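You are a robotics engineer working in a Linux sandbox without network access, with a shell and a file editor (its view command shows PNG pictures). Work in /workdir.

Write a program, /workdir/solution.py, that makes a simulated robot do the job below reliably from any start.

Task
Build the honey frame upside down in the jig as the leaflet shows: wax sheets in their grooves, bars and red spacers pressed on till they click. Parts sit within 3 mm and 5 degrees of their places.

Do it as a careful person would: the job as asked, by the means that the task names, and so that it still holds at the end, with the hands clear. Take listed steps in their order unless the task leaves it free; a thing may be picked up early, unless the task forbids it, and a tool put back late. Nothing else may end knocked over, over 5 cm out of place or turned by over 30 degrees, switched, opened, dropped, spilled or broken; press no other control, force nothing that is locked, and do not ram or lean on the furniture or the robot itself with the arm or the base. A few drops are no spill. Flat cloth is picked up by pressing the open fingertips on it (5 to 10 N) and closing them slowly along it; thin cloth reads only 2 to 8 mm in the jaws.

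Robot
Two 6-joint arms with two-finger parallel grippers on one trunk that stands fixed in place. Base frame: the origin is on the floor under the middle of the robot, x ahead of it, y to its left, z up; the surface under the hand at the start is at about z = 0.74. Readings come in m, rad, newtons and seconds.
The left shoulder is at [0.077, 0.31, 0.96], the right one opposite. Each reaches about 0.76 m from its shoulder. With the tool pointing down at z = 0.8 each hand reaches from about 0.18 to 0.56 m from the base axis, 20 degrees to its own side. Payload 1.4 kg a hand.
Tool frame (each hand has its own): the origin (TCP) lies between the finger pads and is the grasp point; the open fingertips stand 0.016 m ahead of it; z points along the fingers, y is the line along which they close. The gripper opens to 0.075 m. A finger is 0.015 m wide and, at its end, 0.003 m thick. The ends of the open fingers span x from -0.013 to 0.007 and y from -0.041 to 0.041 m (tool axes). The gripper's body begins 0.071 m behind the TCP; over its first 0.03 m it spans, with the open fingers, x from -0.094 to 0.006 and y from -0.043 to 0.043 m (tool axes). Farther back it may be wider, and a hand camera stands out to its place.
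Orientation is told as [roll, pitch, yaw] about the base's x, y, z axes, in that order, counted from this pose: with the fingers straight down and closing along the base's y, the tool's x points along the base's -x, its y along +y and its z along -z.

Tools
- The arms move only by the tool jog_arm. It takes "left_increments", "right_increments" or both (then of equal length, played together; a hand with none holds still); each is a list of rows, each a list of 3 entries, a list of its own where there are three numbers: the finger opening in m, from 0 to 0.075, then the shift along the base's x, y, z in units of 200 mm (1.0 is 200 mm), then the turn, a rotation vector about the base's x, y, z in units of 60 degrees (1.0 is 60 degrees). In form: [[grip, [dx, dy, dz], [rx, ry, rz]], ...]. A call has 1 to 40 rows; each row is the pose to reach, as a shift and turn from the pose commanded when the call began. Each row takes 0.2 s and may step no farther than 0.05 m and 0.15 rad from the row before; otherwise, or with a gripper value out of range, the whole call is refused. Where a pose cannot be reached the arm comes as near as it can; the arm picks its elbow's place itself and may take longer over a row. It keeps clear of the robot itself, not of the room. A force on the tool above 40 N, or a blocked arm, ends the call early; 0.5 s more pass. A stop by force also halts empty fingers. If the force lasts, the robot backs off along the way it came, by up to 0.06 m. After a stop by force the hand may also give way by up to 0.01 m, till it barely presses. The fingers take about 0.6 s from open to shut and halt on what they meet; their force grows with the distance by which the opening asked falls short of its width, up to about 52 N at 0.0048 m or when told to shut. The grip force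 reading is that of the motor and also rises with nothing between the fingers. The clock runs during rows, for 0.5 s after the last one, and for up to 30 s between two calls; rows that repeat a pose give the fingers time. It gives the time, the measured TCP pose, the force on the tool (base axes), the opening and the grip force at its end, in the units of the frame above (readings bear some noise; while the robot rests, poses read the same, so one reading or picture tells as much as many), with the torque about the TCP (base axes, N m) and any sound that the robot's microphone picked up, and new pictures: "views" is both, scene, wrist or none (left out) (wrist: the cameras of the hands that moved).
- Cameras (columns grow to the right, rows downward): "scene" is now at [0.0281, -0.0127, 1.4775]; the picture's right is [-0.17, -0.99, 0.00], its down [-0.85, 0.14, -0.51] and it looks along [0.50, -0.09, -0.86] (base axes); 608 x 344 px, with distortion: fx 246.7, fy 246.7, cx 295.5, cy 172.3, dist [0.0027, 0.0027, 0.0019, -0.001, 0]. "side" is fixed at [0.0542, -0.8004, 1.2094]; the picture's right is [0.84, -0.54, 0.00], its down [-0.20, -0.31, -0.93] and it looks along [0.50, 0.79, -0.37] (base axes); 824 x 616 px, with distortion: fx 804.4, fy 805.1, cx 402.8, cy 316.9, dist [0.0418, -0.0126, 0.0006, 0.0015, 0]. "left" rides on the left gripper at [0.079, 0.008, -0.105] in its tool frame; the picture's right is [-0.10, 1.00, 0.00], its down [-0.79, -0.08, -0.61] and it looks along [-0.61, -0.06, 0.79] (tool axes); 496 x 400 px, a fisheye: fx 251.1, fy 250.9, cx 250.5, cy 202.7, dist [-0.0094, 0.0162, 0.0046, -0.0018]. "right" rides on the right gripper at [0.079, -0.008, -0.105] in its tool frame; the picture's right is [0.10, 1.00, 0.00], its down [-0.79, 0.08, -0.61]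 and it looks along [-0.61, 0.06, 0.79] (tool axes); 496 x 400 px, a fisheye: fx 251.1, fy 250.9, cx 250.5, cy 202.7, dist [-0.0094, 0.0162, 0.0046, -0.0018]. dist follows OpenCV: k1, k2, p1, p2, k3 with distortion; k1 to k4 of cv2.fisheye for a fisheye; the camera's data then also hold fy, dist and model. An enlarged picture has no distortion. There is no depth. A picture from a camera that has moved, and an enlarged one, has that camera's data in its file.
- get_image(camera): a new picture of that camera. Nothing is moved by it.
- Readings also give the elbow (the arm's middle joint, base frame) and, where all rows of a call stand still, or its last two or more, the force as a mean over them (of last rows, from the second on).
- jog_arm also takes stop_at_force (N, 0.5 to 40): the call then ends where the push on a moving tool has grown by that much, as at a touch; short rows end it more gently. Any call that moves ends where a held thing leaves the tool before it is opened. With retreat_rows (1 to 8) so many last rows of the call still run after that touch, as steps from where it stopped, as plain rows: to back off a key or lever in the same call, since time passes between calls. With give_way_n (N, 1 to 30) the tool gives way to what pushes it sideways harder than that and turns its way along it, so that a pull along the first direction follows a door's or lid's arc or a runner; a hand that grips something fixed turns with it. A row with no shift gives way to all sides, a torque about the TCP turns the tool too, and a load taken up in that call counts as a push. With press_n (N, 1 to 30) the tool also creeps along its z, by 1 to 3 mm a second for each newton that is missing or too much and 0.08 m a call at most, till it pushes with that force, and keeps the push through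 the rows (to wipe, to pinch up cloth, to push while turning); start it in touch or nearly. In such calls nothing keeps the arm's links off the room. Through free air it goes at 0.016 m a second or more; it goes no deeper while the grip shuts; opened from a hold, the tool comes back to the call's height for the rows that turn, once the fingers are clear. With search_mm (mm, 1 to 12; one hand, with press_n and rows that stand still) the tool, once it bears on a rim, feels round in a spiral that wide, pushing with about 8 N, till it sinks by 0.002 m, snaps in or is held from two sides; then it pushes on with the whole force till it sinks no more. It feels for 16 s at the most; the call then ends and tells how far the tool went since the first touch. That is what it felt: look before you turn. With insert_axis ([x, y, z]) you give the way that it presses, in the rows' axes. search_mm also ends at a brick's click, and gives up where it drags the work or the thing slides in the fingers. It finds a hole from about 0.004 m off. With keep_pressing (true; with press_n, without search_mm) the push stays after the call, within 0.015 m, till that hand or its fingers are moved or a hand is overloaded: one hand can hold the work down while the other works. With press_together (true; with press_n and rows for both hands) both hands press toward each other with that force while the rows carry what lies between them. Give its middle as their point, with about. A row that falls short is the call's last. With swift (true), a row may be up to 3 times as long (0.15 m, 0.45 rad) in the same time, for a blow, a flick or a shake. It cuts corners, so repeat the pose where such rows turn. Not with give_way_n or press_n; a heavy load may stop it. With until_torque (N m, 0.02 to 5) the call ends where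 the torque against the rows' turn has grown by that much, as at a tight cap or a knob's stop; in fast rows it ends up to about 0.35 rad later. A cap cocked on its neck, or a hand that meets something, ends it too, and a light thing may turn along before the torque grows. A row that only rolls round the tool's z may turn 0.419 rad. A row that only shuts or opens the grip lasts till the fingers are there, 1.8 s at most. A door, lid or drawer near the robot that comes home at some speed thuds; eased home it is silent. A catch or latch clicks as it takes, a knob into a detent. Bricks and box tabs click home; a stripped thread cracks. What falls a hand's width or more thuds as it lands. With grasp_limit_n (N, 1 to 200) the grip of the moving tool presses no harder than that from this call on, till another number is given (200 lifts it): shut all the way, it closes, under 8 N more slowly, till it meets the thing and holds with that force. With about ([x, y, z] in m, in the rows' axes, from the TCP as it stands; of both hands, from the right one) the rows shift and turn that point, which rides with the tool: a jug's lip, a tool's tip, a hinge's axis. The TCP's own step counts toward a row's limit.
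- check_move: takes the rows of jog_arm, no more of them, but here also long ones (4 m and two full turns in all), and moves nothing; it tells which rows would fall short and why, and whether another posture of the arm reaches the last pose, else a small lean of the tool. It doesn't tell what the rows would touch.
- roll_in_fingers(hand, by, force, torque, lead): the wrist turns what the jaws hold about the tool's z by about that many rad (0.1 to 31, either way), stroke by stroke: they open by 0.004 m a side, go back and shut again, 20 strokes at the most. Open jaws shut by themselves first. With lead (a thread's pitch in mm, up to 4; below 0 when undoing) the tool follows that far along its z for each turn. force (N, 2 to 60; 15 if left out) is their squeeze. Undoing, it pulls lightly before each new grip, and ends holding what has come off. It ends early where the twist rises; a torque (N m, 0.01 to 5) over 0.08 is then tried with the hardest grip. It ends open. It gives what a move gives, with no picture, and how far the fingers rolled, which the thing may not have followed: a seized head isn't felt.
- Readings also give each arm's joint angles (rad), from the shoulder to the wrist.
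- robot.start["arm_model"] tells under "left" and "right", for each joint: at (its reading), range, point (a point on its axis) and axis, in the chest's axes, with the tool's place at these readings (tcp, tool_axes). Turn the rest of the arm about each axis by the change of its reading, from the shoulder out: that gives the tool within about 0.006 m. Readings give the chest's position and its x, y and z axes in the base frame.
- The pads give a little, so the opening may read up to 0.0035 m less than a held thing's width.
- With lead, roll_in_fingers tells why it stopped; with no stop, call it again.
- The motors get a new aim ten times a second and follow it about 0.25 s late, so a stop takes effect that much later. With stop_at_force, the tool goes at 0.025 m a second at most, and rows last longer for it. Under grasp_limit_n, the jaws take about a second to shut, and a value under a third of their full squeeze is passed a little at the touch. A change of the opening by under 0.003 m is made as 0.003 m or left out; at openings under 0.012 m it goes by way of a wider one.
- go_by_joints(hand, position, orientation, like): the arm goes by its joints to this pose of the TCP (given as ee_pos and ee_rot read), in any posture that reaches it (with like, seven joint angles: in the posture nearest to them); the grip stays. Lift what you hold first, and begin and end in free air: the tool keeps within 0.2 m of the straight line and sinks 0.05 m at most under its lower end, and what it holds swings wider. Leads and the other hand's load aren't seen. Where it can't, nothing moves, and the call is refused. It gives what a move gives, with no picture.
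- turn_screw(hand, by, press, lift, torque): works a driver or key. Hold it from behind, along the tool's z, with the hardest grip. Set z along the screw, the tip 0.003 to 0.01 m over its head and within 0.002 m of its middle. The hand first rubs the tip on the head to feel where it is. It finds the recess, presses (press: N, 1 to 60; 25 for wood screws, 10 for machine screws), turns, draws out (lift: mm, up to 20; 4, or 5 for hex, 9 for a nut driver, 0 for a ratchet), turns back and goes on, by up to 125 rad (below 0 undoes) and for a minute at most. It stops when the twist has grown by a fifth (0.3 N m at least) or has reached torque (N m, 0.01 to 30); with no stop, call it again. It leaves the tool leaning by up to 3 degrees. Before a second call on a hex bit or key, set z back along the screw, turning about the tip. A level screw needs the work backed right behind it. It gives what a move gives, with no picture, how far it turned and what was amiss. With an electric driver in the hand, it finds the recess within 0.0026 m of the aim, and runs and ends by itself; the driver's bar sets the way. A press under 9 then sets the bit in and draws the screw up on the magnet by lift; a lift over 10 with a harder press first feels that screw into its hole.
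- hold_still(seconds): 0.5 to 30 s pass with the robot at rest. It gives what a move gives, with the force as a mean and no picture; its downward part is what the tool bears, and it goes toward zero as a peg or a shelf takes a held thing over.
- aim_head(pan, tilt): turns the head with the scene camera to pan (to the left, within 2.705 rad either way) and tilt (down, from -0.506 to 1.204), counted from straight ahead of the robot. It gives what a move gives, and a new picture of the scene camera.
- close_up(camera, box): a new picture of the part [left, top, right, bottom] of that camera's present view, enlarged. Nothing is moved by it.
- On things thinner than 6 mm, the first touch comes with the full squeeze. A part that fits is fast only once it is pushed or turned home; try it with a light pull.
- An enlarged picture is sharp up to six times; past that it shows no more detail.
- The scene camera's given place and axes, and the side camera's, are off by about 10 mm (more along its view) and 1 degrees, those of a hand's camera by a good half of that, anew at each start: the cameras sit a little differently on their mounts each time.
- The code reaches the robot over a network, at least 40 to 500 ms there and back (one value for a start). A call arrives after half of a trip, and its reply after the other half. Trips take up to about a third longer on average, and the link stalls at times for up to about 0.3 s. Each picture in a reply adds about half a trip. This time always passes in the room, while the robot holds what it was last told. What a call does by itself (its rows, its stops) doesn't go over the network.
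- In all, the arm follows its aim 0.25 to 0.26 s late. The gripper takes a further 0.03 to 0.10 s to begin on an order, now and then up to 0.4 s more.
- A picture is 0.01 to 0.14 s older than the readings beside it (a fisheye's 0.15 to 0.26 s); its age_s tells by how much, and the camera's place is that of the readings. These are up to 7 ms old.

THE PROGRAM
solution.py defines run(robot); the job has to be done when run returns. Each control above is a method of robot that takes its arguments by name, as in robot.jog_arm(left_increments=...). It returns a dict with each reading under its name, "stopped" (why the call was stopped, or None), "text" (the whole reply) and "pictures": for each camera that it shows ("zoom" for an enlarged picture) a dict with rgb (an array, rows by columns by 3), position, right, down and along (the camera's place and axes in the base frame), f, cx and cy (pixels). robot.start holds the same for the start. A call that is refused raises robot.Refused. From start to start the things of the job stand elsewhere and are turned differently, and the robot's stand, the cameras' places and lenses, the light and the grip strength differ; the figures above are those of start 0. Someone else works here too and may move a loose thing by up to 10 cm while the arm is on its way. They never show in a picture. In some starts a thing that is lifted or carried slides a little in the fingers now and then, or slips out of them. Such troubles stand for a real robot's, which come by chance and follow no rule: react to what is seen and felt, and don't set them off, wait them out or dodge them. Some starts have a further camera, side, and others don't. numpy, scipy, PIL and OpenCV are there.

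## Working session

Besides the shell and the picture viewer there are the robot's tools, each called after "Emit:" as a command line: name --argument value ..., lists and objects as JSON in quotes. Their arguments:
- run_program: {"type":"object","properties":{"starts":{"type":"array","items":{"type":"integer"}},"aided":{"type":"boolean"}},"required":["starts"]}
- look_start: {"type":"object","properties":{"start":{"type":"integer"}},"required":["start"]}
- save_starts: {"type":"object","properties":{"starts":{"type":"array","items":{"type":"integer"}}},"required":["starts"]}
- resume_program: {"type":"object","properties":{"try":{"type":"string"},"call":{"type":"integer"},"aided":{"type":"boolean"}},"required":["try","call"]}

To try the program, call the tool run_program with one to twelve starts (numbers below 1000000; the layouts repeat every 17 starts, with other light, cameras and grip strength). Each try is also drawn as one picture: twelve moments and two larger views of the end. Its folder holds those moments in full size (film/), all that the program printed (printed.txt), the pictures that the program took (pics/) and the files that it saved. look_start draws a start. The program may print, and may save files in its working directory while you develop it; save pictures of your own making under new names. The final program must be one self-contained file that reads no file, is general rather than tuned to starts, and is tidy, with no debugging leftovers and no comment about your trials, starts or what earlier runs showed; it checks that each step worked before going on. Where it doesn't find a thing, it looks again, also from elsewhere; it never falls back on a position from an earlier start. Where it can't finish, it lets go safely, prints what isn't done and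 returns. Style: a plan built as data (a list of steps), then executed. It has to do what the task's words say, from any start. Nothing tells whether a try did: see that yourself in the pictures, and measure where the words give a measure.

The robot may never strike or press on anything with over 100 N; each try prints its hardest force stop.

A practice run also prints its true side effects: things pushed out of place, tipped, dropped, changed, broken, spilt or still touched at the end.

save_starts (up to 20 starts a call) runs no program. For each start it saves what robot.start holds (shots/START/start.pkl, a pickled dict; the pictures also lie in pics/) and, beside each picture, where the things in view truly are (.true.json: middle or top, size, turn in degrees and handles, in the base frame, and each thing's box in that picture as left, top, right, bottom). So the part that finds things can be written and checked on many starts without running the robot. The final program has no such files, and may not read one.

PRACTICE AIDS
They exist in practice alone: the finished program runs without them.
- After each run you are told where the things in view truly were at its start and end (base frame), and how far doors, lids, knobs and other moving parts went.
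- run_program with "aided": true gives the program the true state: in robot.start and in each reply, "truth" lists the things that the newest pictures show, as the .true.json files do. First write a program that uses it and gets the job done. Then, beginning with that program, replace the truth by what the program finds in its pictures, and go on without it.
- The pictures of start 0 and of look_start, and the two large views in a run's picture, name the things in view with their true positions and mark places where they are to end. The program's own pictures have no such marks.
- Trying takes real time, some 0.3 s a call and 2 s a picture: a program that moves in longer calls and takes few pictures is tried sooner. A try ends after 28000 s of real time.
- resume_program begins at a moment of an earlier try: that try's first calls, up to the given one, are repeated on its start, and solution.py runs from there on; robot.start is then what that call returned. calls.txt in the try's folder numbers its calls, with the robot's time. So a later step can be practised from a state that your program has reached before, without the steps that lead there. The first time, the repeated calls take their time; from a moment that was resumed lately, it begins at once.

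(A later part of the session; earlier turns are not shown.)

```bash
cd /workdir; cat src/a_head.py src/b_shapes.py src/c_vision.py
```

```text
"""Builds a divided honey frame upside down in its jig."""
import contextlib
import itertools
from dataclasses import dataclass

import cv2
import numpy as np
from scipy.sparse.csgraph import dijkstra
from scipy.spatial import ConvexHull
from scipy.spatial.distance import cdist
from scipy.spatial.transform import Rotation

MM = 1e-3
DEG = np.pi / 180
X, Y, Z = np.eye(3)
TABLE_Z = 0.74
DICE = np.random.default_rng(0)


# ---------------------------------------------------------------- poses

def vec(*values):
    return np.array(values, float)


def unit(v):
    return v / np.maximum(np.linalg.norm(v, axis=-1, keepdims=True), 1e-12)


def turn(rotvec):
    return cv2.Rodrigues(np.asarray(rotvec, float))[0]


def turn_of(R):
    return Rotation.from_matrix(R).as_rotvec()


def pose(p=(0, 0, 0), R=None):
    T = np.eye(4)
    T[:3, 3] = p
    if R is not None:
        T[:3, :3] = R
    return T


def inverse(T):
    return pose(-T[:3, :3].T @ T[:3, 3], T[:3, :3].T)


def apply(T, points):
    return np.asarray(points, float) @ T[:3, :3].T + T[:3, 3]


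def shifted(T, shift):
    return pose(shift) @ T


def screw(twist, pivot):
    """The motion that turns by twist[3:] about pivot and shifts by twist[:3]."""
    R = turn(twist[3:])
    return pose(pivot - R @ pivot + twist[:3], R)


def gap(A, B):
    """The shift and turn that lead from pose A to pose B."""
    return np.r_[B[:3, 3] - A[:3, 3], turn_of(B[:3, :3] @ A[:3, :3].T)]


def between(A, B, part):
    return screw(gap(A, B) * part, A[:3, 3]) @ A


# ---------------------------------------------------------------- shapes (mm)

# How a level face of each material looks beside the table: brightness, red over green, green over blue (see tint).
LOOKS = {"table": (0, 0, 0), "jig": (0.19, 0.82, 0.09), "wood": (0.66, 0.37, -0.15), "rack": (0.2, 0.55, -0.03),
         "wax": (0.6, 0.59, 0.39), "red": (0.1, 1.5, -0.15), "finger": (-0.25, 0.33, -0.2),
         "unknown": (np.nan,) * 3, "mask": (np.nan,) * 3}
BOTH = (-1, 1)


class Piece:
    """A convex solid."""

    def __init__(self, points, material, edges=None):
        self.points, self.material = np.array(points, float) * MM, material
        self.middle = self.points.mean(0)
        self.radius = np.linalg.norm(self.points - self.middle, axis=1).max()
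        hull = ConvexHull(self.points)
        self.planes = hull.equations[np.unique(hull.equations.round(6) + 0.0, axis=0, return_index=True)[1]]
        self.edges = edges or sorted({tuple(sorted(np.delete(corners, k)))
                                      for i, corners in enumerate(hull.simplices) for k, j in enumerate(hull.neighbors[i])
                                      if hull.equations[i, :3] @ hull.equations[j, :3] < 0.98})


class Body:
    """Pieces that move as one."""

    def __init__(self, name, pieces, T=None, compact=True):
        self.name, self.pieces = name, pieces
        self.T = np.eye(4) if T is None else T
        self.ends = np.array([p.points[list(e)] for p in pieces for e in p.edges])
        corners = np.vstack([p.points for p in pieces])
        self.bounds = corners.min(0), corners.max(0)
        self.boxes = [self.bounds] if compact else [(p.points.min(0), p.points.max(0)) for p in pieces]


def box(xs, ys, zs, material):
    return Piece(list(itertools.product(xs, ys, zs)), material)


def along_y(profile, ys, material):
    return Piece([(x, y, z) for x, z in profile for y in ys], material)


def along_x(profile, xs, material):
    return Piece([(x, y, z) for y, z in profile for x in xs], material)


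def drum(axis, radius, *ends):
    """The solid about discs that stand square to an axis (0 to 2), which hides what is behind it."""
    ring = np.insert([(np.cos(a), np.sin(a)) for a in (np.arange(8) + 0.5) * np.pi / 4], axis, 0, axis=1) * radius * 1.05
    return Piece(np.vstack([ring + end for end in ends]), "mask")


def finger(side):
    """One finger in the tool's frame with the jaws shut."""
    sections = [[(front, side * inner, z), (back, side * inner, z), (front, side * outer, z), (back, side * outer, z)]
                for z, back, front, inner, outer in FINGER_SECTIONS]
    lengthwise, tip = [(0, 4), (1, 5), (2, 6), (3, 7)], [(0, 1), (0, 2), (1, 3), (2, 3)]
    return [Piece(a + b, "finger", lengthwise + tip * (a is sections[0])) for a, b in zip(sections, sections[1:])]


FINGER_SECTIONS = np.array([(16, -4.1, 7, 0, 2.8), (0, -18.5, 7, 0.1, 5.6), (-11, -28.9, 7, 0.9, 7.6),
                            (-47, -62, 7, 3.2, 22.9), (-62, -80, 7, 4, 25)])
FINGERS = {side: finger(side) for side in BOTH}
PALM = [box((-91, 0), (-52, 52), (-91, -60), "mask"), drum(2, 32, (-44, 0, -88), (-44, 0, -198)),
        box((-92, -70), (-17, 17), (-116, -88), "mask"), drum(0, 9, (-14, 0, -127), (80, 0, -124)),
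        drum(1, 19, (86, -20, -123), (86, 20, -123))]
LINKS = [[drum(2, 40, (0, 0, -40), (0, 0, 250))],
         [drum(1, 36, *[(x, y, z) for x, z in ((0, 0), (35, 62)) for y in (-47, 47)]),
          drum(0, 33, (60, 0, 60), (240, 0, 60)), drum(1, 33, (245, -36, 60), (245, 36, 60))],
         [drum(0, 31, (42, 0, 0), (102, 0, 0), (42, 0, 18), (102, 0, 18)), box((-25, 45), (-33, 33), (30, 60), "mask")]]

BENCH = ([box((-32, 32), (-232, 232), (0, 20), "jig")]
         + [along_y([(s * 11.4, 20), (s * 26.1, 20), (s * 26.1, 29.4), (s * 14.5, 29.4), (s * 11.4, 25)],
                    (t * 70, t * 120), "jig") for s in BOTH for t in BOTH]
         + [along_x([(t * 216.5, 20), (t * 232, 20), (t * 232, 29.4), (t * 219.6, 29.4), (t * 216.5, 25)],
                    (-22, 22), "jig") for t in BOTH]
         + [box((50, 100), (265, 405), (0, 29.8), "rack"), box((-30, 60), (-445, -265), (0, 28), "rack")]
         + [box((124, 156), (t * 90.5, t * 110), (0, 10), "rack") for t in BOTH]
         + [box((148, 156), (-90.5, 90.5), (0, 4), "rack")])
TOP_BAR = ([box((-6.2, 6.2), (-178.6, 178.6), (0, 12), "wood")]
           + [box((-11, 11), (t * 178.6, t * 216), (0, 9.9), "wood") for t in BOTH]
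           + [along_y([(s * 1.7, 0), (s * 11, 0), (s * 11, 16), (s * 3.3, 16), (s * 1.7, 13.8)],
                      (t * 4.8, t * 168.9), "wood") for s in BOTH for t in BOTH])
SIDE_BAR = ([box((-1.7, 1.7), (-1.5, 1.5), (12, 130), "wood")]
            + [along_y([(s * 8, 0), (s * 11, 0), (s * 11, 140), (s * 7, 140), (s * 5.1, 137.3), (s * 6.4, 3)],
                       (-4.5, 4.5), "wood") for s in BOTH]
            + [along_y([(s * 1.7, 12), (s * 8, 12), (s * 8, 130), (s * 5.1, 130), (s * 1.7, 122)],
                       (-4.5, 4.5), "wood") for s in BOTH])
SHEET = [along_x([(s * y, z) for s in BOTH for y, z in ((82.5, 0), (84.5, 2), (84.5, 114), (82.5, 116))],
                 (-1.1, 1.1), "wax")]
BOTTOM_BAR = [box((-4.85, 4.85), (-178, 178), (0, 9.8), "wood")]
SPACER = ([box((-18.5, 18.5), (-10, 10), (10, 14.8), "red")]
          + [along_y([(s * 13, 0), (s * 18.5, 0), (s * 18.5, 10), (s * 11.3, 10), (s * 11.3, 2.7)], (-10, 10), "red")
             for s in BOTH])


def place(x, y, z):
    return pose(vec(x, y, z) * MM)


@dataclass(eq=False)
class Kind:
    """What parts of one kind have in common. Lengths are in mm, in the part's own frame."""
    name: str
    pieces: list
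    holds: list        # where the pads may lie, the axis along which they close, and the width there
    entry: float       # how far above its seat it begins to go in
    play: float        # how well it has to be lined up for that
    newtons: float = 0   # the push that it takes to click home
    presses: tuple = ()    # where it is held to push it home
    pokes: tuple = ()      # where the shut fingertips may push it home
    lying: tuple = ((0, 0, 0),)    # the turns about x, y and z (degrees) in which it may lie on the table, the usual first


def both_ways(*values):
    return [sign * value for value in values for sign in BOTH]


TOP = Kind("top bar", TOP_BAR, [((0, y, 8), X, 22) for y in both_ways(25, 40, 50, 140, 150)], 10, 1.8,
           lying=[(0, roll, 0) for roll in (0, 90, 180, 270)])
SIDE = Kind("side bar", SIDE_BAR, [((0, 0, z), axis, width) for z in (60, 80, 100, 115, 126) for axis, width in ((X, 22), (Y, 9))],
            16, 1.2, 18, [(0, 0, 0)], lying=[(90, roll, yaw) for roll in (0, 90) for yaw in (0, 180)])
WAX = Kind("wax sheet", SHEET, [((0, y, z), X, 2.2) for y in range(-60, 61, 15) for z in (88, 100)], 128, 1.8,
           lying=[(0, 90, 0), (0, 270, 0)])
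BOTTOM = Kind("bottom bar", BOTTOM_BAR, [((0, y, z), X, 9.7) for y in both_ways(20, 40, 60, 85, 110, 135, 154) for z in (4, 7.5)],
              10, 1.3, 23, [(0, y, 0) for y in (0, -173, 173)])
RED = Kind("spacer", SPACER, [((0, 0, 9), X, 37), ((0, 0, 12.5), X, 37), ((0, 0, 9), Y, 20)], 10, 1.2, 22, [(0, 0, 10)], [(0, 0, 14.8)],
           lying=[(tip, 0, yaw) for tip in (0, 90, 180, 270) for yaw in (0, 60, 120)] + [(0, 90, yaw) for yaw in range(0, 360, 60)])
TWINS = [np.eye(4), pose(R=turn(Z * np.pi))]    # every part looks the same after half a turn


class Part(Body):
    def __init__(self, kind, T):
        super().__init__(kind.name, kind.pieces, T)
        self.kind = kind
        self.centre = sum(self.bounds) / 2
        self.radius = np.linalg.norm(self.bounds[1] - self.centre)
        self.lost = self.snapped = self.seated = False
        self.source = None    # where it was last taken up
        self.tried = []       # each arm that has gone for it, with the tool's pose
        self.mirages = []     # poses in which it seemed to lie but was not found from near by
        low, high = self.bounds
        self.long = high[1] > 0.15
        self.spots = self.centre + np.outer((-1, 1, 0) if self.long else (0,), Y) * (high[1] - 0.03)
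        steps = [np.linspace(a, b, int((b - a) / 0.012) + 2) for a, b in zip(low, high)]
        self.rim = np.array([p for k in range(3) for p in itertools.product(
            *[steps[i] if i == k else (low[i], high[i]) for i in range(3)])])
        self.feet = np.array(list(itertools.product((low[0], high[0]), (low[1], high[1]), (low[2],))))

    def loose(self, mm):
        """The doubt about its pose where it lies flat or stands in its rack, give or take some mm."""
        if self.kind is RED:
            return doubt((mm, mm, 0), (0, 0, min(3 * mm, 20)))
        along = self.T[:2, np.argmax((self.bounds[1] - self.bounds[0]) * (np.abs(self.T[2, :3]) < 0.7))]
        return turned(pose(R=turn(Z * np.arctan2(-along[0], along[1]))), doubt((mm, 2 * mm, 3), (1, 0.5, 0.3 * mm)) if self.kind is BOTTOM
                      else doubt((mm, 2 * mm, 0.3), (0.1, 0.3, min(0.06 * mm / self.radius, mm))))

    def balls(self, T):
        return np.c_[apply(T, self.rim), np.zeros(len(self.rim))]

    def middle(self):
        return apply(self.T, self.centre)

    def nearest_twin(self, T):
        """Of the poses that look like T, the one turned most like the part is now."""
        return max((T @ twin for twin in TWINS), key=lambda U: np.trace(U[:3, :3].T @ self.T[:3, :3]))

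    def off(self, T):
        """How far its middle is from where it would be at pose T, and by what angle it is turned from there."""
        T = self.nearest_twin(T)
        return np.linalg.norm(self.middle() - apply(T, self.centre)), np.linalg.norm(gap(self.T, T)[3:])

    def near(self, T, mm):
        distance, angle = self.off(T)
        return distance < mm * MM and angle < (2 + 0.7 * mm) * DEG


RACKED = ([(SIDE, place(75, y, 6)) for y in (285, 335, 385)] + [(WAX, place(x, -355, 6)) for x in (-15, 45)])


# ---------------------------------------------------------------- seeing

class View:
    """One picture with the pose of its camera."""

    def __init__(self, picture, T=None):
        self.rgb = np.asarray(picture["rgb"])[..., :3]
        self.smooth = cv2.GaussianBlur(self.rgb.astype(np.float32), (0, 0), 0.8)
        self.size = vec(self.rgb.shape[1], self.rgb.shape[0])
        self.f = vec(picture["f"], picture.get("fy", picture["f"]))
        self.centre = vec(picture["cx"], picture["cy"]) - 0.5
        self.fisheye = picture.get("model") == "fisheye"
        self.dist = np.r_[np.asarray(picture.get("dist", ()), float), np.zeros(5)][:5]
        axes = np.array([picture[k] for k in ("right", "down", "along")], float).T
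        self.told = pose(picture["position"], Rotation.from_matrix(axes).as_matrix())
        self.T = self.told.copy() if T is None else T.copy()

    def project(self, points):
        """Pixels of points in space, and whether each lies in the picture."""
        p = (np.atleast_2d(points) - self.T[:3, 3]) @ self.T[:3, :3]
        k = self.dist
        if self.fisheye:
            r = np.maximum(np.hypot(p[:, 0], p[:, 1]), 1e-9)
            angle = np.arctan2(r, p[:, 2])
            a = np.minimum(angle, 1.3) ** 2
            q = p[:, :2] * (angle * (1 + a * (k[0] + a * (k[1] + a * (k[2] + a * k[3])))) / r)[:, None]
            ok = angle < 1.0
        else:
            q = p[:, :2] / np.maximum(p[:, 2:], 1e-3)
            ok = (p[:, 2] > 1e-3) & (np.abs(q).max(1) < 2.5)
            x, y = np.clip(q, -3, 3).T
            a = x * x + y * y
            q = q * (1 + a * (k[0] + a * (k[1] + a * k[4])))[:, None] + np.c_[
                2 * k[2] * x * y + k[3] * (a + 2 * x * x), k[2] * (a + 2 * y * y) + 2 * k[3] * x * y]
        uv = q * self.f + self.centre
        return uv, ok & (uv > 3).all(1) & (uv < self.size - 4).all(1)

    def shows(self, point):
        return np.abs(self.project(point)[0] / self.size - 0.5).max() < 0.44

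    def rays(self, uv):
        """Directions in space of pixels."""
        q = ((np.atleast_2d(uv) - self.centre) / self.f).reshape(-1, 1, 2)
        if self.fisheye:
            q = cv2.fisheye.undistortPoints(q, np.eye(3), self.dist[:4])
        elif self.dist.any():
            q = cv2.undistortPoints(q, np.eye(3), self.dist)
        return unit(np.c_[q.reshape(-1, 2), np.ones(len(q))]) @ self.T[:3, :3].T

    def on_level(self, uv, z):
        """Where the rays of pixels meet the level plane at height z."""
        d = self.rays(uv)
        return self.T[:3, 3] + d * ((z - self.T[2, 3]) / np.minimum(d[:, 2], -1e-3))[:, None]

    def colours(self, uv):
        flat = uv.reshape(len(uv), -1, 2).astype(np.float32)
        found = cv2.remap(self.smooth, flat, None, cv2.INTER_LINEAR, borderMode=cv2.BORDER_REPLICATE)
        return found.reshape(*uv.shape[:-1], 3)


def tint(rgb):
    """Log brightness and two log colour ratios; their steps do not depend on the light."""
    r, g, b = np.moveaxis(np.log(np.asarray(rgb, np.float32) + 4), -1, 0)
    return np.stack([(r + g + b) / 3, 1.8 * (r - g), 1.2 * (g - b)], -1)


MATERIALS, TINTS = list(LOOKS), np.array(list(LOOKS.values()))
UNKNOWN, MASK = MATERIALS.index("unknown"), MATERIALS.index("mask")


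def cast(origin, rays, bodies):
    """Distance, material and surface normal at the first hit of each ray."""
    far = np.where(rays[:, 2] < -1e-3, (TABLE_Z - origin[2]) / np.minimum(rays[:, 2], -1e-3), 9.0)
    ground = origin + rays * far[:, None]
    bare = (far < 9) & (ground[:, 0] > 0.2) & (ground[:, 0] < 0.70) & (np.abs(ground[:, 1]) < 0.65)
    material = np.where(bare, MATERIALS.index("table"), UNKNOWN)
    normal = np.tile(Z, (len(rays), 1))
    for body in bodies:
        R = body.T[:3, :3]
        o, local = (origin - body.T[:3, 3]) @ R, rays @ R
        for piece in body.pieces:
            towards = piece.middle - o
            near = np.flatnonzero(towards @ towards - np.maximum(local @ towards, 0) ** 2 < piece.radius ** 2)
            if not len(near):
                continue
            slope = local[near] @ piece.planes[:, :3].T
            t = -(piece.planes[:, :3] @ o + piece.planes[:, 3]) / np.where(slope == 0, 1e-12, slope)
            entries = np.where(slope < 0, t, -9)
            enter, leave = entries.max(1), np.where(slope >= 0, t, 9).min(1)
            hit = (enter < leave) & (enter > 0) & (enter < far[near])
            k = near[hit]
            far[k], material[k] = enter[hit], MATERIALS.index(piece.material)
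            normal[k] = piece.planes[entries[hit].argmax(1), :3] @ R.T
    return far, material, normal


class Edges:
    """Points on the visible edges of a body in a view, with the picture's steps across each."""

    def __init__(self, view, body, bodies, spacing=5.0):
        self.view, self.body = view, body
        eye = view.T[:3, 3]
        a, b = apply(body.T, body.ends[:, 0]), apply(body.T, body.ends[:, 1])
        span = np.linalg.norm(np.cross(b - a, unit(a + b - 2 * eye)), axis=1)
        pixels = span * view.f[0] / np.maximum(np.linalg.norm((a + b) / 2 - eye, axis=1), 0.1)
        counts = np.where(pixels < 5, 0, np.clip(np.sqrt(pixels * 30) / spacing, 1, 40)).astype(int)
        self.edge = np.repeat(np.arange(len(a)), counts)
        part = (np.arange(len(self.edge)) - np.repeat(np.cumsum(counts) - counts, counts) + 1) / (counts[self.edge] + 1)
        self.local = body.ends[self.edge, 0] + part[:, None] * np.diff(body.ends, axis=1)[self.edge, 0]
        points = apply(body.T, self.local)
        self.uv, inside = view.project(points)
        along = unit(view.project(points + unit(b - a)[self.edge] * 1e-4)[0] - self.uv)
        self.across = np.c_[-along[:, 1], along[:, 0]]
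        self.keep(inside & (points[:, 2] > TABLE_Z + 1.5 * MM) & (np.linalg.norm(points - eye, axis=1) > 0.045))
        self.expected = np.zeros((len(self.uv), 3))
        if len(self.uv):
            self.foresee(bodies)

    def keep(self, which):
        for name in ("edge", "local", "uv", "across", "expected"):
            if hasattr(self, name):
                setattr(self, name, getattr(self, name)[which])

    def foresee(self, bodies):
        """Keeps the points where two different surfaces meet and works out the step between them."""
        eye, n = self.view.T[:3, 3], len(self.uv)
        uv = np.concatenate([self.uv + k * self.across for k in (-2.2, -0.2, 0.2, 2.2)])
        far, material, normal = cast(eye, self.view.rays(uv), bodies)
        far, material, normal = far.reshape(4, n), material.reshape(4, n), normal.reshape(4, n, 3)
        distance = np.linalg.norm(apply(self.body.T, self.local) - eye, axis=1)
        seen = np.abs(far[1:3].min(0) - distance) < 1.0 * MM + distance / self.view.f[0]
        shade = TINTS[material]
        shade[..., 0] += 0.45 * (np.maximum(normal[..., 2], -0.3) - 1)
        same = material[1:] == material[:-1]
        flat = same & ((normal[1:] * normal[:-1]).sum(-1) > 0.97)
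        alone = np.where(same[1], flat[0] & flat[2], same[0] & same[2])
        self.expected = shade[2] - shade[1]
        self.keep(seen & ~flat[1] & alone & (material != MASK).all(0))

    def measure(self, reach):
        """Finds the steps within reach pixels of each point and rates how well they suit it."""
        t = np.arange(-reach - 3, reach + 4, dtype=float)
        line = self.uv[:, None] + t[None, :, None] * self.across[:, None]
        along = np.c_[self.across[:, 1], -self.across[:, 0]][:, None]
        colour = sum(self.view.colours(line + k * along) for k in (-1.5, 0, 1.5)) / 3
        steep = np.linalg.norm(colour[:, 2:] - colour[:, :-2], axis=2)
        before, here, after = steep[:, 1:-3], steep[:, 2:-2], steep[:, 3:-1]
        tints = tint(colour)
        step = tints[:, 5:-1] - tints[:, 1:-5]
        strength = np.linalg.norm(step, axis=2)
        size = np.linalg.norm(self.expected, axis=1)[:, None]
        vague = ~(size > 0.12)
        agree = (unit(step) * unit(np.nan_to_num(self.expected))[:, None]).sum(2)
        quality = np.where(vague, 0.35 * np.minimum(strength / 0.2, 1) ** 2,
                           np.clip((agree - 0.3) / 0.5, 0, 1) * np.minimum(strength / np.where(vague, 1, 0.4 * size), 1) ** 2)
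        framed = ((line > 2) & (line < self.view.size - 3)).all(2)[:, 3:-3]
        quality *= (here >= before) & (here > after) & (here > 3) & framed
        offset = t[3:-3] + 0.5 * (after - before) / np.maximum(2 * here - before - after, 1e-6)
        best = np.argsort(-quality, axis=1)[:, :3 + reach // 6]
        self.quality, self.offset = (np.take_along_axis(v, best, 1) for v in (quality, offset))
        self.worth = np.where(vague[:, 0], 0.35, 1.0)
        self.share = 1 / np.sqrt(np.maximum(np.bincount(self.edge)[self.edge] / 3, 1))

    def slide(self):
        """How far each point has moved across its edge since it was measured."""
        return ((self.view.project(apply(self.body.T, self.local))[0] - self.uv) * self.across).sum(1)

    def slopes(self, freedoms):
        """Pixels across the edge for a unit of each freedom."""
        points = apply(self.body.T, self.local)
        uv = self.view.project(points)[0]
        g = np.stack([((self.view.project(points + e * 1e-5)[0] - uv) * self.across).sum(1) for e in np.eye(3)], 1) * 1e5
        return np.hstack([((self.body in f.movers) - (self.view in f.movers))
                          * np.c_[g, np.cross(points - f.pivot, g)] @ f.basis for f in freedoms])

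    def matches(self, width):
        return self.quality * np.exp(-0.5 * ((self.slide()[:, None] - self.offset) / width) ** 2)


class Freedom:
    """A way in which views and bodies may be off together; basis holds one twist per unit of doubt."""

    def __init__(self, movers, pivot, *doubts):
        self.movers, self.pivot = list(movers), np.array(pivot, float)
        axes, sizes, _ = np.linalg.svd(np.hstack([np.diag(d) if np.ndim(d) == 1 else d for d in doubts]), full_matrices=False)
        self.basis = (axes * sizes)[:, sizes > 1e-9]
        self.used = np.zeros(self.basis.shape[1])
        self.spread, self.motion = self.basis @ self.basis.T, np.eye(4)

    def move(self, step):
        motion = screw(self.basis @ step, self.pivot)
        self.used, self.motion = self.used + step, motion @ self.motion
        for mover in self.movers:
            mover.T = motion @ mover.T

    def undo(self):
        back, self.used, self.motion = inverse(self.motion), 0 * self.used, np.eye(4)
        for mover in self.movers:
            mover.T = back @ mover.T


def doubt(mm, degrees):
    return np.r_[np.broadcast_to(mm, 3) * MM, np.broadcast_to(degrees, 3) * DEG]


def turned(T, sizes):
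    """A doubt that is given along the axes of T."""
    return np.kron(np.eye(2), T[:3, :3]) * sizes


def move_all(freedoms, step):
    for f, part in zip(freedoms, np.split(step, np.cumsum([len(f.used) for f in freedoms]))):
        f.move(part)


def search(groups, freedoms, reach):
    """Tries many poses at once and moves to the one at which most edges match."""
    J = np.vstack([g.slopes(freedoms) for g in groups]).astype(np.float32)
    used = np.concatenate([f.used for f in freedoms])
    weight = np.concatenate([g.share for g in groups]).astype(np.float32)
    t = np.arange(-reach - 1, reach + 2)
    rows = np.arange(len(J)) * len(t)
    centres, spread = np.zeros((1, len(used))), np.eye(len(used))
    for width in (reach / 6, reach / 9, reach / 14, reach / 22, reach / 35, 1.0):
        width = max(width, 1.0)
        table = np.vstack([(g.quality[..., None] * np.exp(-0.5 * ((t - g.offset[..., None]) / width) ** 2)).max(1)
                           for g in groups]).astype(np.float32)
        table[:, [0, -1]] = 0
        trials = centres[DICE.integers(len(centres), size=2500)] + DICE.normal(size=(2500, len(used))) @ spread
        trials = np.vstack([centres, trials])
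        at = np.clip(np.rint(trials.astype(np.float32) @ J.T).astype(np.int32) + reach + 1, 0, len(t) - 1)
        score = table.ravel()[at + rows] @ weight - 0.004 * weight.sum() * ((trials + used) ** 2).sum(1)
        centres = trials[np.argsort(-score)[:25]]
        stiffness = np.eye(len(used)) * 4 + J.T @ J / (len(J) * (0.45 * width) ** 2)
        spread = np.linalg.cholesky(np.linalg.inv(stiffness)).T
    move_all(freedoms, centres[0])


def settle(groups, freedoms, widths):
    """Least squares on the nearest suitable steps."""
    for width in widths:
        H = np.eye(sum(len(f.used) for f in freedoms))
        pull = -np.concatenate([f.used for f in freedoms])
        for g in groups:
            J, match = g.slopes(freedoms), g.matches(width)
            match = match / (match.sum(1, keepdims=True) + 0.15)
            weight = g.share * g.worth / (0.6 * width) ** 2
            H += J.T @ (J * (weight * match.sum(1))[:, None])
            pull += J.T @ (weight * (match * (g.offset - g.slide()[:, None])).sum(1))
        move_all(freedoms, np.linalg.solve(H, pull))
    cover, k = np.linalg.inv(H), 0
    for f in freedoms:
        n = len(f.used)
        f.spread = f.basis @ cover[k:k + n, k:k + n] @ f.basis.T
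        k += n


def edge_groups(views, targets, bodies, spacing=5.0):
    groups = (Edges(v, b, bodies, spacing) for v in views for b in targets)
    return [g for g in groups if len(g.uv)]


def fit(views, targets, bodies, freedoms, wide=True):
    """Moves the freedoms till the targets' edges lie on the pictures' edges; gives the matches."""
    if wide:
        groups = edge_groups(views, targets, bodies, 7.0)
        if groups:
            swing = np.concatenate([np.linalg.norm(g.slopes(freedoms), axis=1) for g in groups])
            reach = int(np.clip(2.5 * np.percentile(swing, 85), 8, 110))
            for g in groups:
                g.measure(reach)
            search(groups, freedoms, reach)
            settle(groups, freedoms, (3.0, 2.0, 1.5) if reach > 25 else (1.5,))
    for widths in ((2.2, 1.6, 1.2), (1.2, 0.9, 0.8)):
        groups = edge_groups(views, targets, bodies)
        for g in groups:
            g.measure(7)
        settle(groups, freedoms, widths)
    return groups


def evidence(groups):
    """Roughly the log odds that the pictures show what is foreseen."""
    return sum(g.share @ (1.8 * g.matches(1.2).max(1) - 0.8 * g.worth) for g in groups)


def matched(groups):
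    """The share of the foreseen edge points that were found."""
    return sum(g.matches(1.2).max(1).sum() for g in groups) / (sum(g.worth.sum() for g in groups) + 4)


def agreement(groups, body):
    """How well a body was found; the way in which it might most easily lie shifted counts most."""
    groups = [g for g in groups if g.body is body]
    if not groups:
        return 0.0
    found, worth = np.concatenate([g.matches(1.2).max(1) for g in groups]), np.concatenate([g.worth for g in groups])
    shifts = [Freedom([body], body.T[:3, 3], axis) for axis in np.hsplit(turned(body.T, doubt(1, 0))[:, :3], 3)]
    facing = unit(np.vstack([g.slopes(shifts) for g in groups])) ** 2
    overall = matched(groups)
    return min(overall, ((found @ facing + 3 * overall) / (worth @ facing + 3)).min())
```

```bash
cd /workdir; cat src/d_kin.py src/e_room.py src/f_arm.py
```

```text
# ---------------------------------------------------------------- the arms' geometry

DOWN = np.diag([-1.0, 1.0, -1.0])
UPPER_ARM, FOREARM, WRIST_LINK, WRIST_TO_TCP = 0.264, vec(0.245, 0, 0.06), 0.074, vec(0.044, 0, 0.166)
LIMITS = np.array([(-2.5, 2.5), (-1.53, 2.05), (-1.53, 1.48), (-3.1, -0.04), (-1.53, 1.53), (-2.05, 2.05)])
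STIFFNESS = vec(80, 80, 80, 11, 11, 11)    # N m / rad
LEAD = 0.115                               # the farthest that the tool may aim ahead of where it is
STRAIGHT = -np.arctan2(FOREARM[0], FOREARM[2])


def chain(side, q):
    """The tool's pose at joint angles q, with a point on each joint's axis and that axis."""
    hub = vec(0.06, 0.3 * side, 0.96)
    R1 = turn(Z * q[0])
    R2, R3, R4 = (R1 @ turn(Y * angle) for angle in np.cumsum(q[1:4]))
    R5 = R4 @ turn(X * q[4])
    R = R5 @ turn(Z * q[5]) @ DOWN
    shoulder = hub + R1[:, 0] * 0.02
    elbow = shoulder + R2[:, 2] * UPPER_ARM
    knuckle = elbow + R3 @ FOREARM
    wrist = knuckle - R4[:, 2] * WRIST_LINK
    return (pose(wrist + R @ WRIST_TO_TCP, R), np.array([hub, shoulder, elbow, knuckle, wrist, wrist]),
            np.array([Z, R1[:, 1], R1[:, 1], R1[:, 1], R4[:, 0], R5[:, 2]]))


def link_poses(side, q):
    """The poses of the upper arm, the forearm and the wrist."""
    _, shoulder, elbow, _, wrist, _ = chain(side, q)[1]
    return [pose(p, turn(Z * q[0]) @ turn(Y * angle)) for p, angle in zip((shoulder, elbow, wrist), np.cumsum(q[1:4]))]


def jacobian(side, q, point=None):
    T, points, axes = chain(side, q)
    return np.c_[np.cross(axes, (T[:3, 3] if point is None else point) - points), axes].T


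def softness(side, q, point):
    """How far (m) the tool has to aim beyond a point for each newton with which it is to push down there."""
    J = jacobian(side, q, point)[:3]
    return np.linalg.norm(jacobian(side, q)[:3] @ (J[2] / STIFFNESS))


def joints_for(side, T):
    """Joint angles for tool poses; out of reach the arm is straight."""
    R = T[..., :3, :3]
    x, y, z = np.moveaxis(T[..., :3, 3] - R @ WRIST_TO_TCP - vec(0.06, 0.3 * side, 0.96), -1, 0)
    swing = np.arctan2(y, x)
    R, c, s = R @ DOWN, np.cos(swing)[..., None], np.sin(swing)[..., None]
    radial, lateral = c * R[..., 0, :] + s * R[..., 1, :], c * R[..., 1, :] - s * R[..., 0, :]
    pitch = np.arctan2(radial[..., 2], R[..., 2, 2])
    out = np.hypot(x, y) - 0.02 + WRIST_LINK * np.sin(pitch)
    up = z + WRIST_LINK * np.cos(pitch)
    fore = np.linalg.norm(FOREARM)
    cosine = (out ** 2 + up ** 2 - UPPER_ARM ** 2 - fore ** 2) / (2 * UPPER_ARM * fore)
    bend = np.arccos(np.clip(cosine, -1, 1))
    lift = np.arctan2(out, up) - np.arctan2(fore * np.sin(bend), UPPER_ARM + fore * np.cos(bend))
    elbow = STRAIGHT + bend
    return np.stack([swing, lift, elbow, pitch - lift - elbow, np.arcsin(np.clip(-lateral[..., 2], -1, 1)),
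                     np.arctan2(lateral[..., 0], lateral[..., 1])], -1)


def slack(q):
    """How far (rad) the tightest joint stays from its end; 0.05 m of reach to spare counts like 0.2 rad."""
    bend = q[..., 2] - STRAIGHT
    return np.min([np.minimum(q - LIMITS[:, 0], LIMITS[:, 1] - q).min(-1), 2.012 - 2 * np.cos(bend / 2), bend - 0.1], 0)


# ---------------------------------------------------------------- keeping clear

def finger_points():
    """Points on the faces of the finger on the tool's +y side."""
    points = []
    for z in (16, 11, 5, -2, -11, -20, -29, -38, -47, -55, -62):
        back, front, inner, outer = (np.interp(-z, -FINGER_SECTIONS[:, 0], column) for column in FINGER_SECTIONS.T[1:])
        points += [(x, y, z) for x in np.linspace(back, front, int((front - back) / 10) + 2) for y in (inner, outer)]
    return np.array(points) * MM


FINGER_POINTS = finger_points()
HAND_BALLS = np.array([(x, y, -80, 17) for x in (-80, -62, -44, -26, -8) for y in (-32, -11, 11, 32)]
                      + [(-44, 0, z, 39) for z in (-115, -140, -165)]
                      + [(x, 0, -120, 10) for x in (0, 12, 24, 36, 48, 60)]
                      + [(88 + x, y, -117 + z, 11) for x, z in ((1.4, 9.8), (9.8, -1.4), (-1.4, -9.8), (-9.8, 1.4))
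                         for y in (-16, 0, 16)]) * MM


def hand_balls(T, opening, grace=0.0):
    """The hand as rows of x, y, z and radius; grace lifts the fingers, which may be close to what is under them."""
    finger = FINGER_POINTS + Y * opening / 2
    fingers = apply(T, np.vstack([finger, finger * (1, -1, 1)])) + Z * grace
    return np.vstack([np.c_[fingers, np.zeros(len(fingers))], np.c_[apply(T, HAND_BALLS[:, :3]), HAND_BALLS[:, 3]]])


LINK_BALLS = [np.array(balls) * MM for balls in (
    [(0, 0, z, r) for z, r in ((0, 60), (66, 55), (132, 55), (198, 55), (264, 65))],
    [(25, 0, 50, 60), (70, 0, 60, 50), (115, 0, 60, 46), (160, 0, 60, 45), (205, 0, 60, 44), (245, 0, 60, 42)],
    [(0, 0, 0, 42), (0, 0, 37, 40), (60, 0, 0, 38), (79, 0, 0, 38), (55, 0, 22, 36), (79, 0, 20, 36)])]


def link_balls(poses):
    """The links as balls; the first five are the upper arm."""
    return np.vstack([np.c_[apply(T, balls[:, :3]), balls[:, 3]] for T, balls in zip(poses, LINK_BALLS)])


def apart(a, b):
    return (cdist(a[:, :3], b[:, :3]) - a[:, 3:] - b[:, 3]).min()


class Room:
    """Boxes and balls to keep clear of, above the table."""

    def __init__(self, bodies, balls=None):
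        boxes = [(body.T, low, high) for body in bodies for low, high in body.boxes]
        self.axes = np.array([T[:3, :3] for T, _, _ in boxes])
        self.middles = np.array([apply(T, (low + high) / 2) for T, low, high in boxes])
        self.halves = np.array([(high - low) / 2 for _, low, high in boxes])
        self.balls = balls

    def distances(self, points, which=slice(None)):
        out = np.abs((points[None] - self.middles[which, None]) @ self.axes[which]) - self.halves[which, None]
        return np.sqrt((np.maximum(out, 0) ** 2).sum(2)) + np.minimum(out.max(2), 0)

    def clearance(self, balls, enough=0.04, floor=TABLE_Z):
        """The least distance of the balls from anything, up to enough."""
        points, radii = balls[:, :3], balls[:, 3]
        least = min(enough, (points[:, 2] - radii).min() - floor)
        middle = (points.min(0) + points.max(0)) / 2
        reach = (np.linalg.norm(points - middle, axis=1) + radii).max() + enough
        near = np.flatnonzero(self.distances(middle[None])[:, 0] < reach)
        if len(near):
            least = min(least, (self.distances(points, near) - radii).min())
        if self.balls is not None:
            near = self.balls[np.linalg.norm(self.balls[:, :3] - middle, axis=1) - self.balls[:, 3] < reach]
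            if len(near):
                least = min(least, apart(balls, near))
        return least


# ---------------------------------------------------------------- cameras and arms

class Trouble(Exception):
    """Something did not go as planned."""


class Blocked(Trouble):
    """A move was ended early."""


def heard(reply, *sounds):
    """How often these sounds were heard in a call."""
    return sum(line.count(sound) for line in reply["text"].splitlines() if line.startswith("heard") for sound in sounds)


class Sighted:
    """A camera whose true pose follows from errors that are learnt from its pictures."""

    def __init__(self, robot, name, sizes):
        self.robot, self.name = robot, name
        self.errors, self.cover = np.zeros(len(sizes)), np.diag(sizes ** 2)
        self.whole = View(robot.start["pictures"][name])
        self.lens = np.eye(4)

    def mount(self, errors):
        raise NotImplementedError

    def carried(self):
        return []

    def eye(self):
        return self.mount(self.errors) @ self.lens

    def close_up(self, spot, span):
        """An enlarged picture of all within span of spot, or None if spot is out of view."""
        self.whole.T = self.eye()
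        (uv,), (inside,) = self.whole.project(spot)
        if not inside:
            return None
        half = np.clip(span / np.linalg.norm(spot - self.whole.T[:3, 3]) * self.whole.f[0], 30, 170)
        uv = np.clip(uv, half, self.whole.size - half)
        return self.enlarged(np.r_[uv - half, uv + half])

    def enlarged(self, frame):
        reply = self.robot.close_up(camera=self.name, box=[round(float(v), 1) for v in frame])
        return View(reply["pictures"]["zoom"], self.eye())

    def slopes(self):
        T = self.mount(self.errors)
        return np.array([gap(T, self.mount(self.errors + e)) for e in np.eye(len(self.errors)) * 1e-5]).T * 1e5

    def freedom(self, views, mm=0.3):
        """How the camera may be off, if it has strayed by some mm since it was last fitted."""
        B, cover = self.slopes(), self.cover.copy()
        cover[-6:, -6:] += np.diag(doubt(mm, 0.14 * mm) ** 2)
        freedom = Freedom(views + self.carried(), self.mount(self.errors)[:3, 3], np.linalg.cholesky(B @ cover @ B.T))
        freedom.cover = cover
        return freedom

    def learn(self, freedom):
        """Takes over the pose that a fit has found."""
        B, before = self.slopes(), freedom.basis @ freedom.basis.T
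        gain = freedom.cover @ B.T @ np.linalg.inv(before)
        found = freedom.motion @ self.mount(self.errors)
        for _ in range(3):
            self.errors = self.errors + gain @ gap(self.mount(self.errors), found)
        self.cover = freedom.cover - 0.97 * gain @ (before - freedom.spread) @ gain.T


class Head(Sighted):
    def __init__(self, robot):
        super().__init__(robot, "scene", doubt(11, 1.1))

    def aim(self, pan, tilt):
        reply = self.robot.aim_head(pan=pan, tilt=tilt)
        self.whole = View(reply["pictures"]["scene"])
        return reply

    def mount(self, errors):
        return self.whole.told @ screw(errors, np.zeros(3))


ARM_ERRORS = np.r_[vec(1.2, 1.5, 1.5, 2.5, 2, 3.5) * DEG,     # of the joints' zeros
                   doubt((12, 12, 2), (0.2, 0.2, 1.2)),       # of the shoulder's place beside the jig
                   doubt(1, 0.4),                             # of the gripper on the wrist
                   doubt(1.5, 0.25)]                          # of the present posture alone
FRICTION = vec(3.5, 14, 6, 4, 6.5, 6) * 1e-3
TREMOR = vec(11, 26, 17, 16, 16, 16) * 1e-3
WIDE_OPEN = 0.075
PAD = 0.01    # how far ahead of the tool's origin a part is gripped


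class Arm(Sighted):
    """One arm. Joint angles are meant as the motors read them, poses as they truly are."""

    def __init__(self, robot, name, side):
        super().__init__(robot, name, ARM_ERRORS)
        self.side = side
        self.fingers = {k: Body("finger", FINGERS[k]) for k in BOTH}
        self.palm = Body("palm", PALM)
        self.links = [Body("link", pieces) for pieces in LINKS]
        self.held, self.grip, self.clasp, self.clicks = None, None, 0.0, 0
        self.q = self.aim = joints_for(side, self.told(robot.start))
        self.strain, self.sag, self.rests, self.leaning = np.zeros(6), np.zeros(6), 0, False
        self.lens = inverse(self.told(robot.start)) @ self.whole.told
        self.read(robot.start)
        self.opening = min(self.width, WIDE_OPEN)

    def told(self, reply):
        turned = Rotation.from_euler("xyz", reply[self.name + "_ee_rot"]).as_matrix()
        return pose(reply[self.name + "_ee_pos"], turned @ DOWN)

    def read(self, reply):
        q = joints_for(self.side, self.told(reply))
        kept = np.r_[np.ones(18), np.full(6, np.exp(-np.linalg.norm(q - self.q) / 0.8))]
        self.errors = self.errors * kept
        self.cover = self.cover * np.outer(kept, kept) + np.diag((1 - kept ** 2) * ARM_ERRORS ** 2)
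        self.q, self.width = q, reply[self.name + "_gripper_width"]
        self.force = vec(*reply.get(self.name + "_mean force", reply[self.name + "_wrist_force"]))
        self.arrange()

    def tool(self, q, errors=None):
        errors = self.errors if errors is None else errors
        shoulder, wrist = self.ends(errors)
        return shoulder @ chain(self.side, q + errors[:6])[0] @ wrist

    def ends(self, errors):
        return screw(errors[6:12], vec(0.06, 0.3 * self.side, 0.96)), screw(errors[12:18] + errors[18:], np.zeros(3))

    def joints(self, T):
        shoulder, wrist = self.ends(self.errors)
        return joints_for(self.side, inverse(shoulder) @ T @ inverse(wrist)) - self.errors[:6]

    def placed_links(self, q):
        return self.ends(self.errors)[0] @ link_poses(self.side, q + self.errors[:6])

    def mount(self, errors):
        return self.tool(self.q, errors)

    def carried(self):
        return [*self.fingers.values(), self.palm] + [self.held] * (self.held is not None)

    def learn(self, freedom):
        super().learn(freedom)
        if self.held:
            self.grip = inverse(self.tool(self.q)) @ self.held.T
        self.arrange()

    def arrange(self):
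        """Puts the models of the hand, the links and what is held where the arm now is."""
        self.T = self.palm.T = self.tool(self.q)
        for k, finger in self.fingers.items():
            finger.T = self.T @ pose(Y * k * self.width / 2)
        for link, T in zip(self.links, self.placed_links(self.q)):
            link.T = T
        if self.held:
            self.held.T = self.T @ self.grip

    def clearance(self, room, q, opening=None, laden=False, enough=0.04, grace=0.0):
        """How far the arm stays from the room and from its own shoulder; if laden, with what it holds."""
        T, links = self.tool(q), link_balls(self.placed_links(q))
        groups = [hand_balls(T, max(self.width, self.opening) if opening is None else opening, grace)]
        if laden and self.held:
            groups.append(self.held.balls(T @ self.grip))
        return min(min(room.clearance(g, enough) for g in groups + [links[4:]]), min(apart(g, links[:5]) for g in groups))

    def bulk(self):
        return np.vstack([hand_balls(self.T, self.width), link_balls(self.placed_links(self.q))])

    def holding(self):
        return self.opening == 0 and self.width > max(0.5 * MM, self.clasp - 6 * MM)

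    def purchase(self):
        """How deep the fingertips reach into the outline of what they hold."""
        points, (low, high) = apply(inverse(self.grip), FINGER_POINTS * (1, 0, 1)), self.held.bounds
        return np.minimum(points - low, high - points)[:, np.abs(self.grip[1, :3]) < 0.7].min(1).max()

    def miss(self, T, height=0.3):
        """How far the hand, or the foot of what it holds, is from where it would be at pose T; height counts less."""
        points = apply(self.grip, self.held.feet) if self.held else np.zeros((1, 3))
        return np.linalg.norm((apply(self.T, points) - apply(T, points)) * (1, 1, height), axis=1).max()

    def send(self, aims, **options):
        """Plays joint aims, one a row."""
        aims = list(np.clip(aims, *LIMITS.T))
        while aims:
            start, aim, rows, last = chain(self.side, self.aim)[0], self.aim, [], np.zeros(6)
            while aims and len(rows) < 40 and np.linalg.norm(last[3:]) < 2:
                step = gap(start, chain(self.side, aims[0])[0])
                if np.linalg.norm((step - last)[:3]) > 0.048 or np.linalg.norm((step - last)[3:]) > 0.145:
                    aims.insert(0, (aim + aims[0]) / 2)
                    continue
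                rows.append([float(self.opening), (step[:3] / 0.2).tolist(), (step[3:] / (60 * DEG)).tolist()])
                aim, last = aims.pop(0), step
            reply = self.robot.jog_arm(**{self.name + "_increments": rows}, **options)
            self.aim = aim
            self.read(reply)
            self.clicks += heard(reply, "snap", "click") - heard(reply, "pop")
            if self.held and heard(reply, "snap", "click"):
                self.held.snapped = True
            if reply["stopped"]:
                self.aim, self.strain, self.sag, self.rests = self.q, np.zeros(6), np.zeros(6), 0
                raise Blocked(f"the {self.name} arm was stopped: {reply['stopped']}")
            if "out of reach" in reply["text"]:
                self.rests = 0
                if np.any(np.abs(self.q + self.strain - self.aim) > 3 * TREMOR):
                    self.aim = self.q + self.strain
            leant, self.leaning = self.leaning, "leant on" in reply["text"]
            if self.leaning and not leant:
                raise Blocked(f"the {self.name} arm has met something")

    def set_opening(self, opening, **options):
        self.opening = opening
        self.send([self.aim] * 3, **options)

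    def travel(self, postures, pace=1.0):
        """Goes through free air by way of the postures."""
        aims, start, self.strain, self.sag = [], self.aim, np.zeros(6), np.zeros(6)
        for end in postures:
            size = np.abs(end - start) * (1.6, 1.6, 1.3, 1, 1, 1)
            count = int(np.linalg.norm(size) / (0.1 * pace)) + 2
            aims += [start + (end - start) * (0.5 - 0.5 * np.cos(np.pi * k / count)) for k in range(1, count + 1)]
            start = end
        self.send(aims)

    def steady(self, T, tolerance=1.2 * MM, tries=3, height=0.3):
        """Comes to rest at a near pose; a fading tremor frees the joints from their friction.

        Where they come to rest tells what aim the motors really have, and how they sag in this posture.
        """
        q, self.strain = self.joints(T), np.zeros(6)
        for _ in range(tries):
            self.send([q + self.sag + TREMOR * (-1) ** k * max(1 - k / 14, 0) for k in range(15)])
            self.rests += 1
            off = np.clip(self.q - q, -TREMOR, TREMOR) if self.rests > 2 else self.q - q
            lasting = (off - self.sag) / (self.rests + 0.2)
            self.aim = self.aim + lasting
            self.sag = np.clip(self.sag + lasting - max(0.5, 1 / (self.rests + 0.2)) * off, -TREMOR, TREMOR)
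            if self.miss(T, height) < tolerance:
                break

    def withdraw(self, shift):
        """Moves straight off by at least that shift; where the arm falls short, it aims farther."""
        goal = aim = shifted(self.T, shift)
        for _ in range(3):
            self.slide(aim, 0.025, tremor=0.6, linger=3)
            aim = shifted(aim, (goal - self.T)[:3, 3])
            if (goal - self.T)[:3, 3] @ unit(shift) < 5 * MM or slack(self.joints(aim)) < 0:
                break

    def might(self, q, point):
        """The hardest that the arm can push down at a point in posture q."""
        return LEAD / softness(self.side, q + self.errors[:6], point)

    def slide(self, T, speed=0.02, tremor=0.0, force=(0, 0, 0), point=None, linger=2, **options):
        """Goes in a straight line and adds a force at point, which the soft joints make by aiming beyond it."""
        way = gap(self.T, T)
        count = int(max(np.linalg.norm(way[:3]), 0.15 * np.linalg.norm(way[3:])) / (0.2 * speed)) + 2
        path = self.joints(np.array([between(self.T, T, k / count) for k in range(count + 1)]))
        if slack(path[1:]).min() < -0.02:
            raise Trouble(f"the {self.name} arm cannot go straight there")
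        before, self.strain = self.strain, jacobian(self.side, path[-1] + self.errors[:6], point)[:3].T @ force / STIFFNESS
        linger += int(np.abs(self.strain - before).max() / 0.03)
        drag = FRICTION * np.tanh(np.diff(path, axis=0) * count / 0.008) * (1 - 0.5 * min(tremor, 1))
        aims = np.pad(path[1:] + drag + self.sag, ((0, linger), (0, 0)), mode="edge")
        left = np.arange(len(aims))[::-1, None]
        aims += self.strain + (before - self.strain) * np.maximum(left - 2, 0) / max(len(aims) - 2, 1)
        self.send(aims + tremor * TREMOR * (-1) ** left * np.minimum(left / 3, 1), **options)
```

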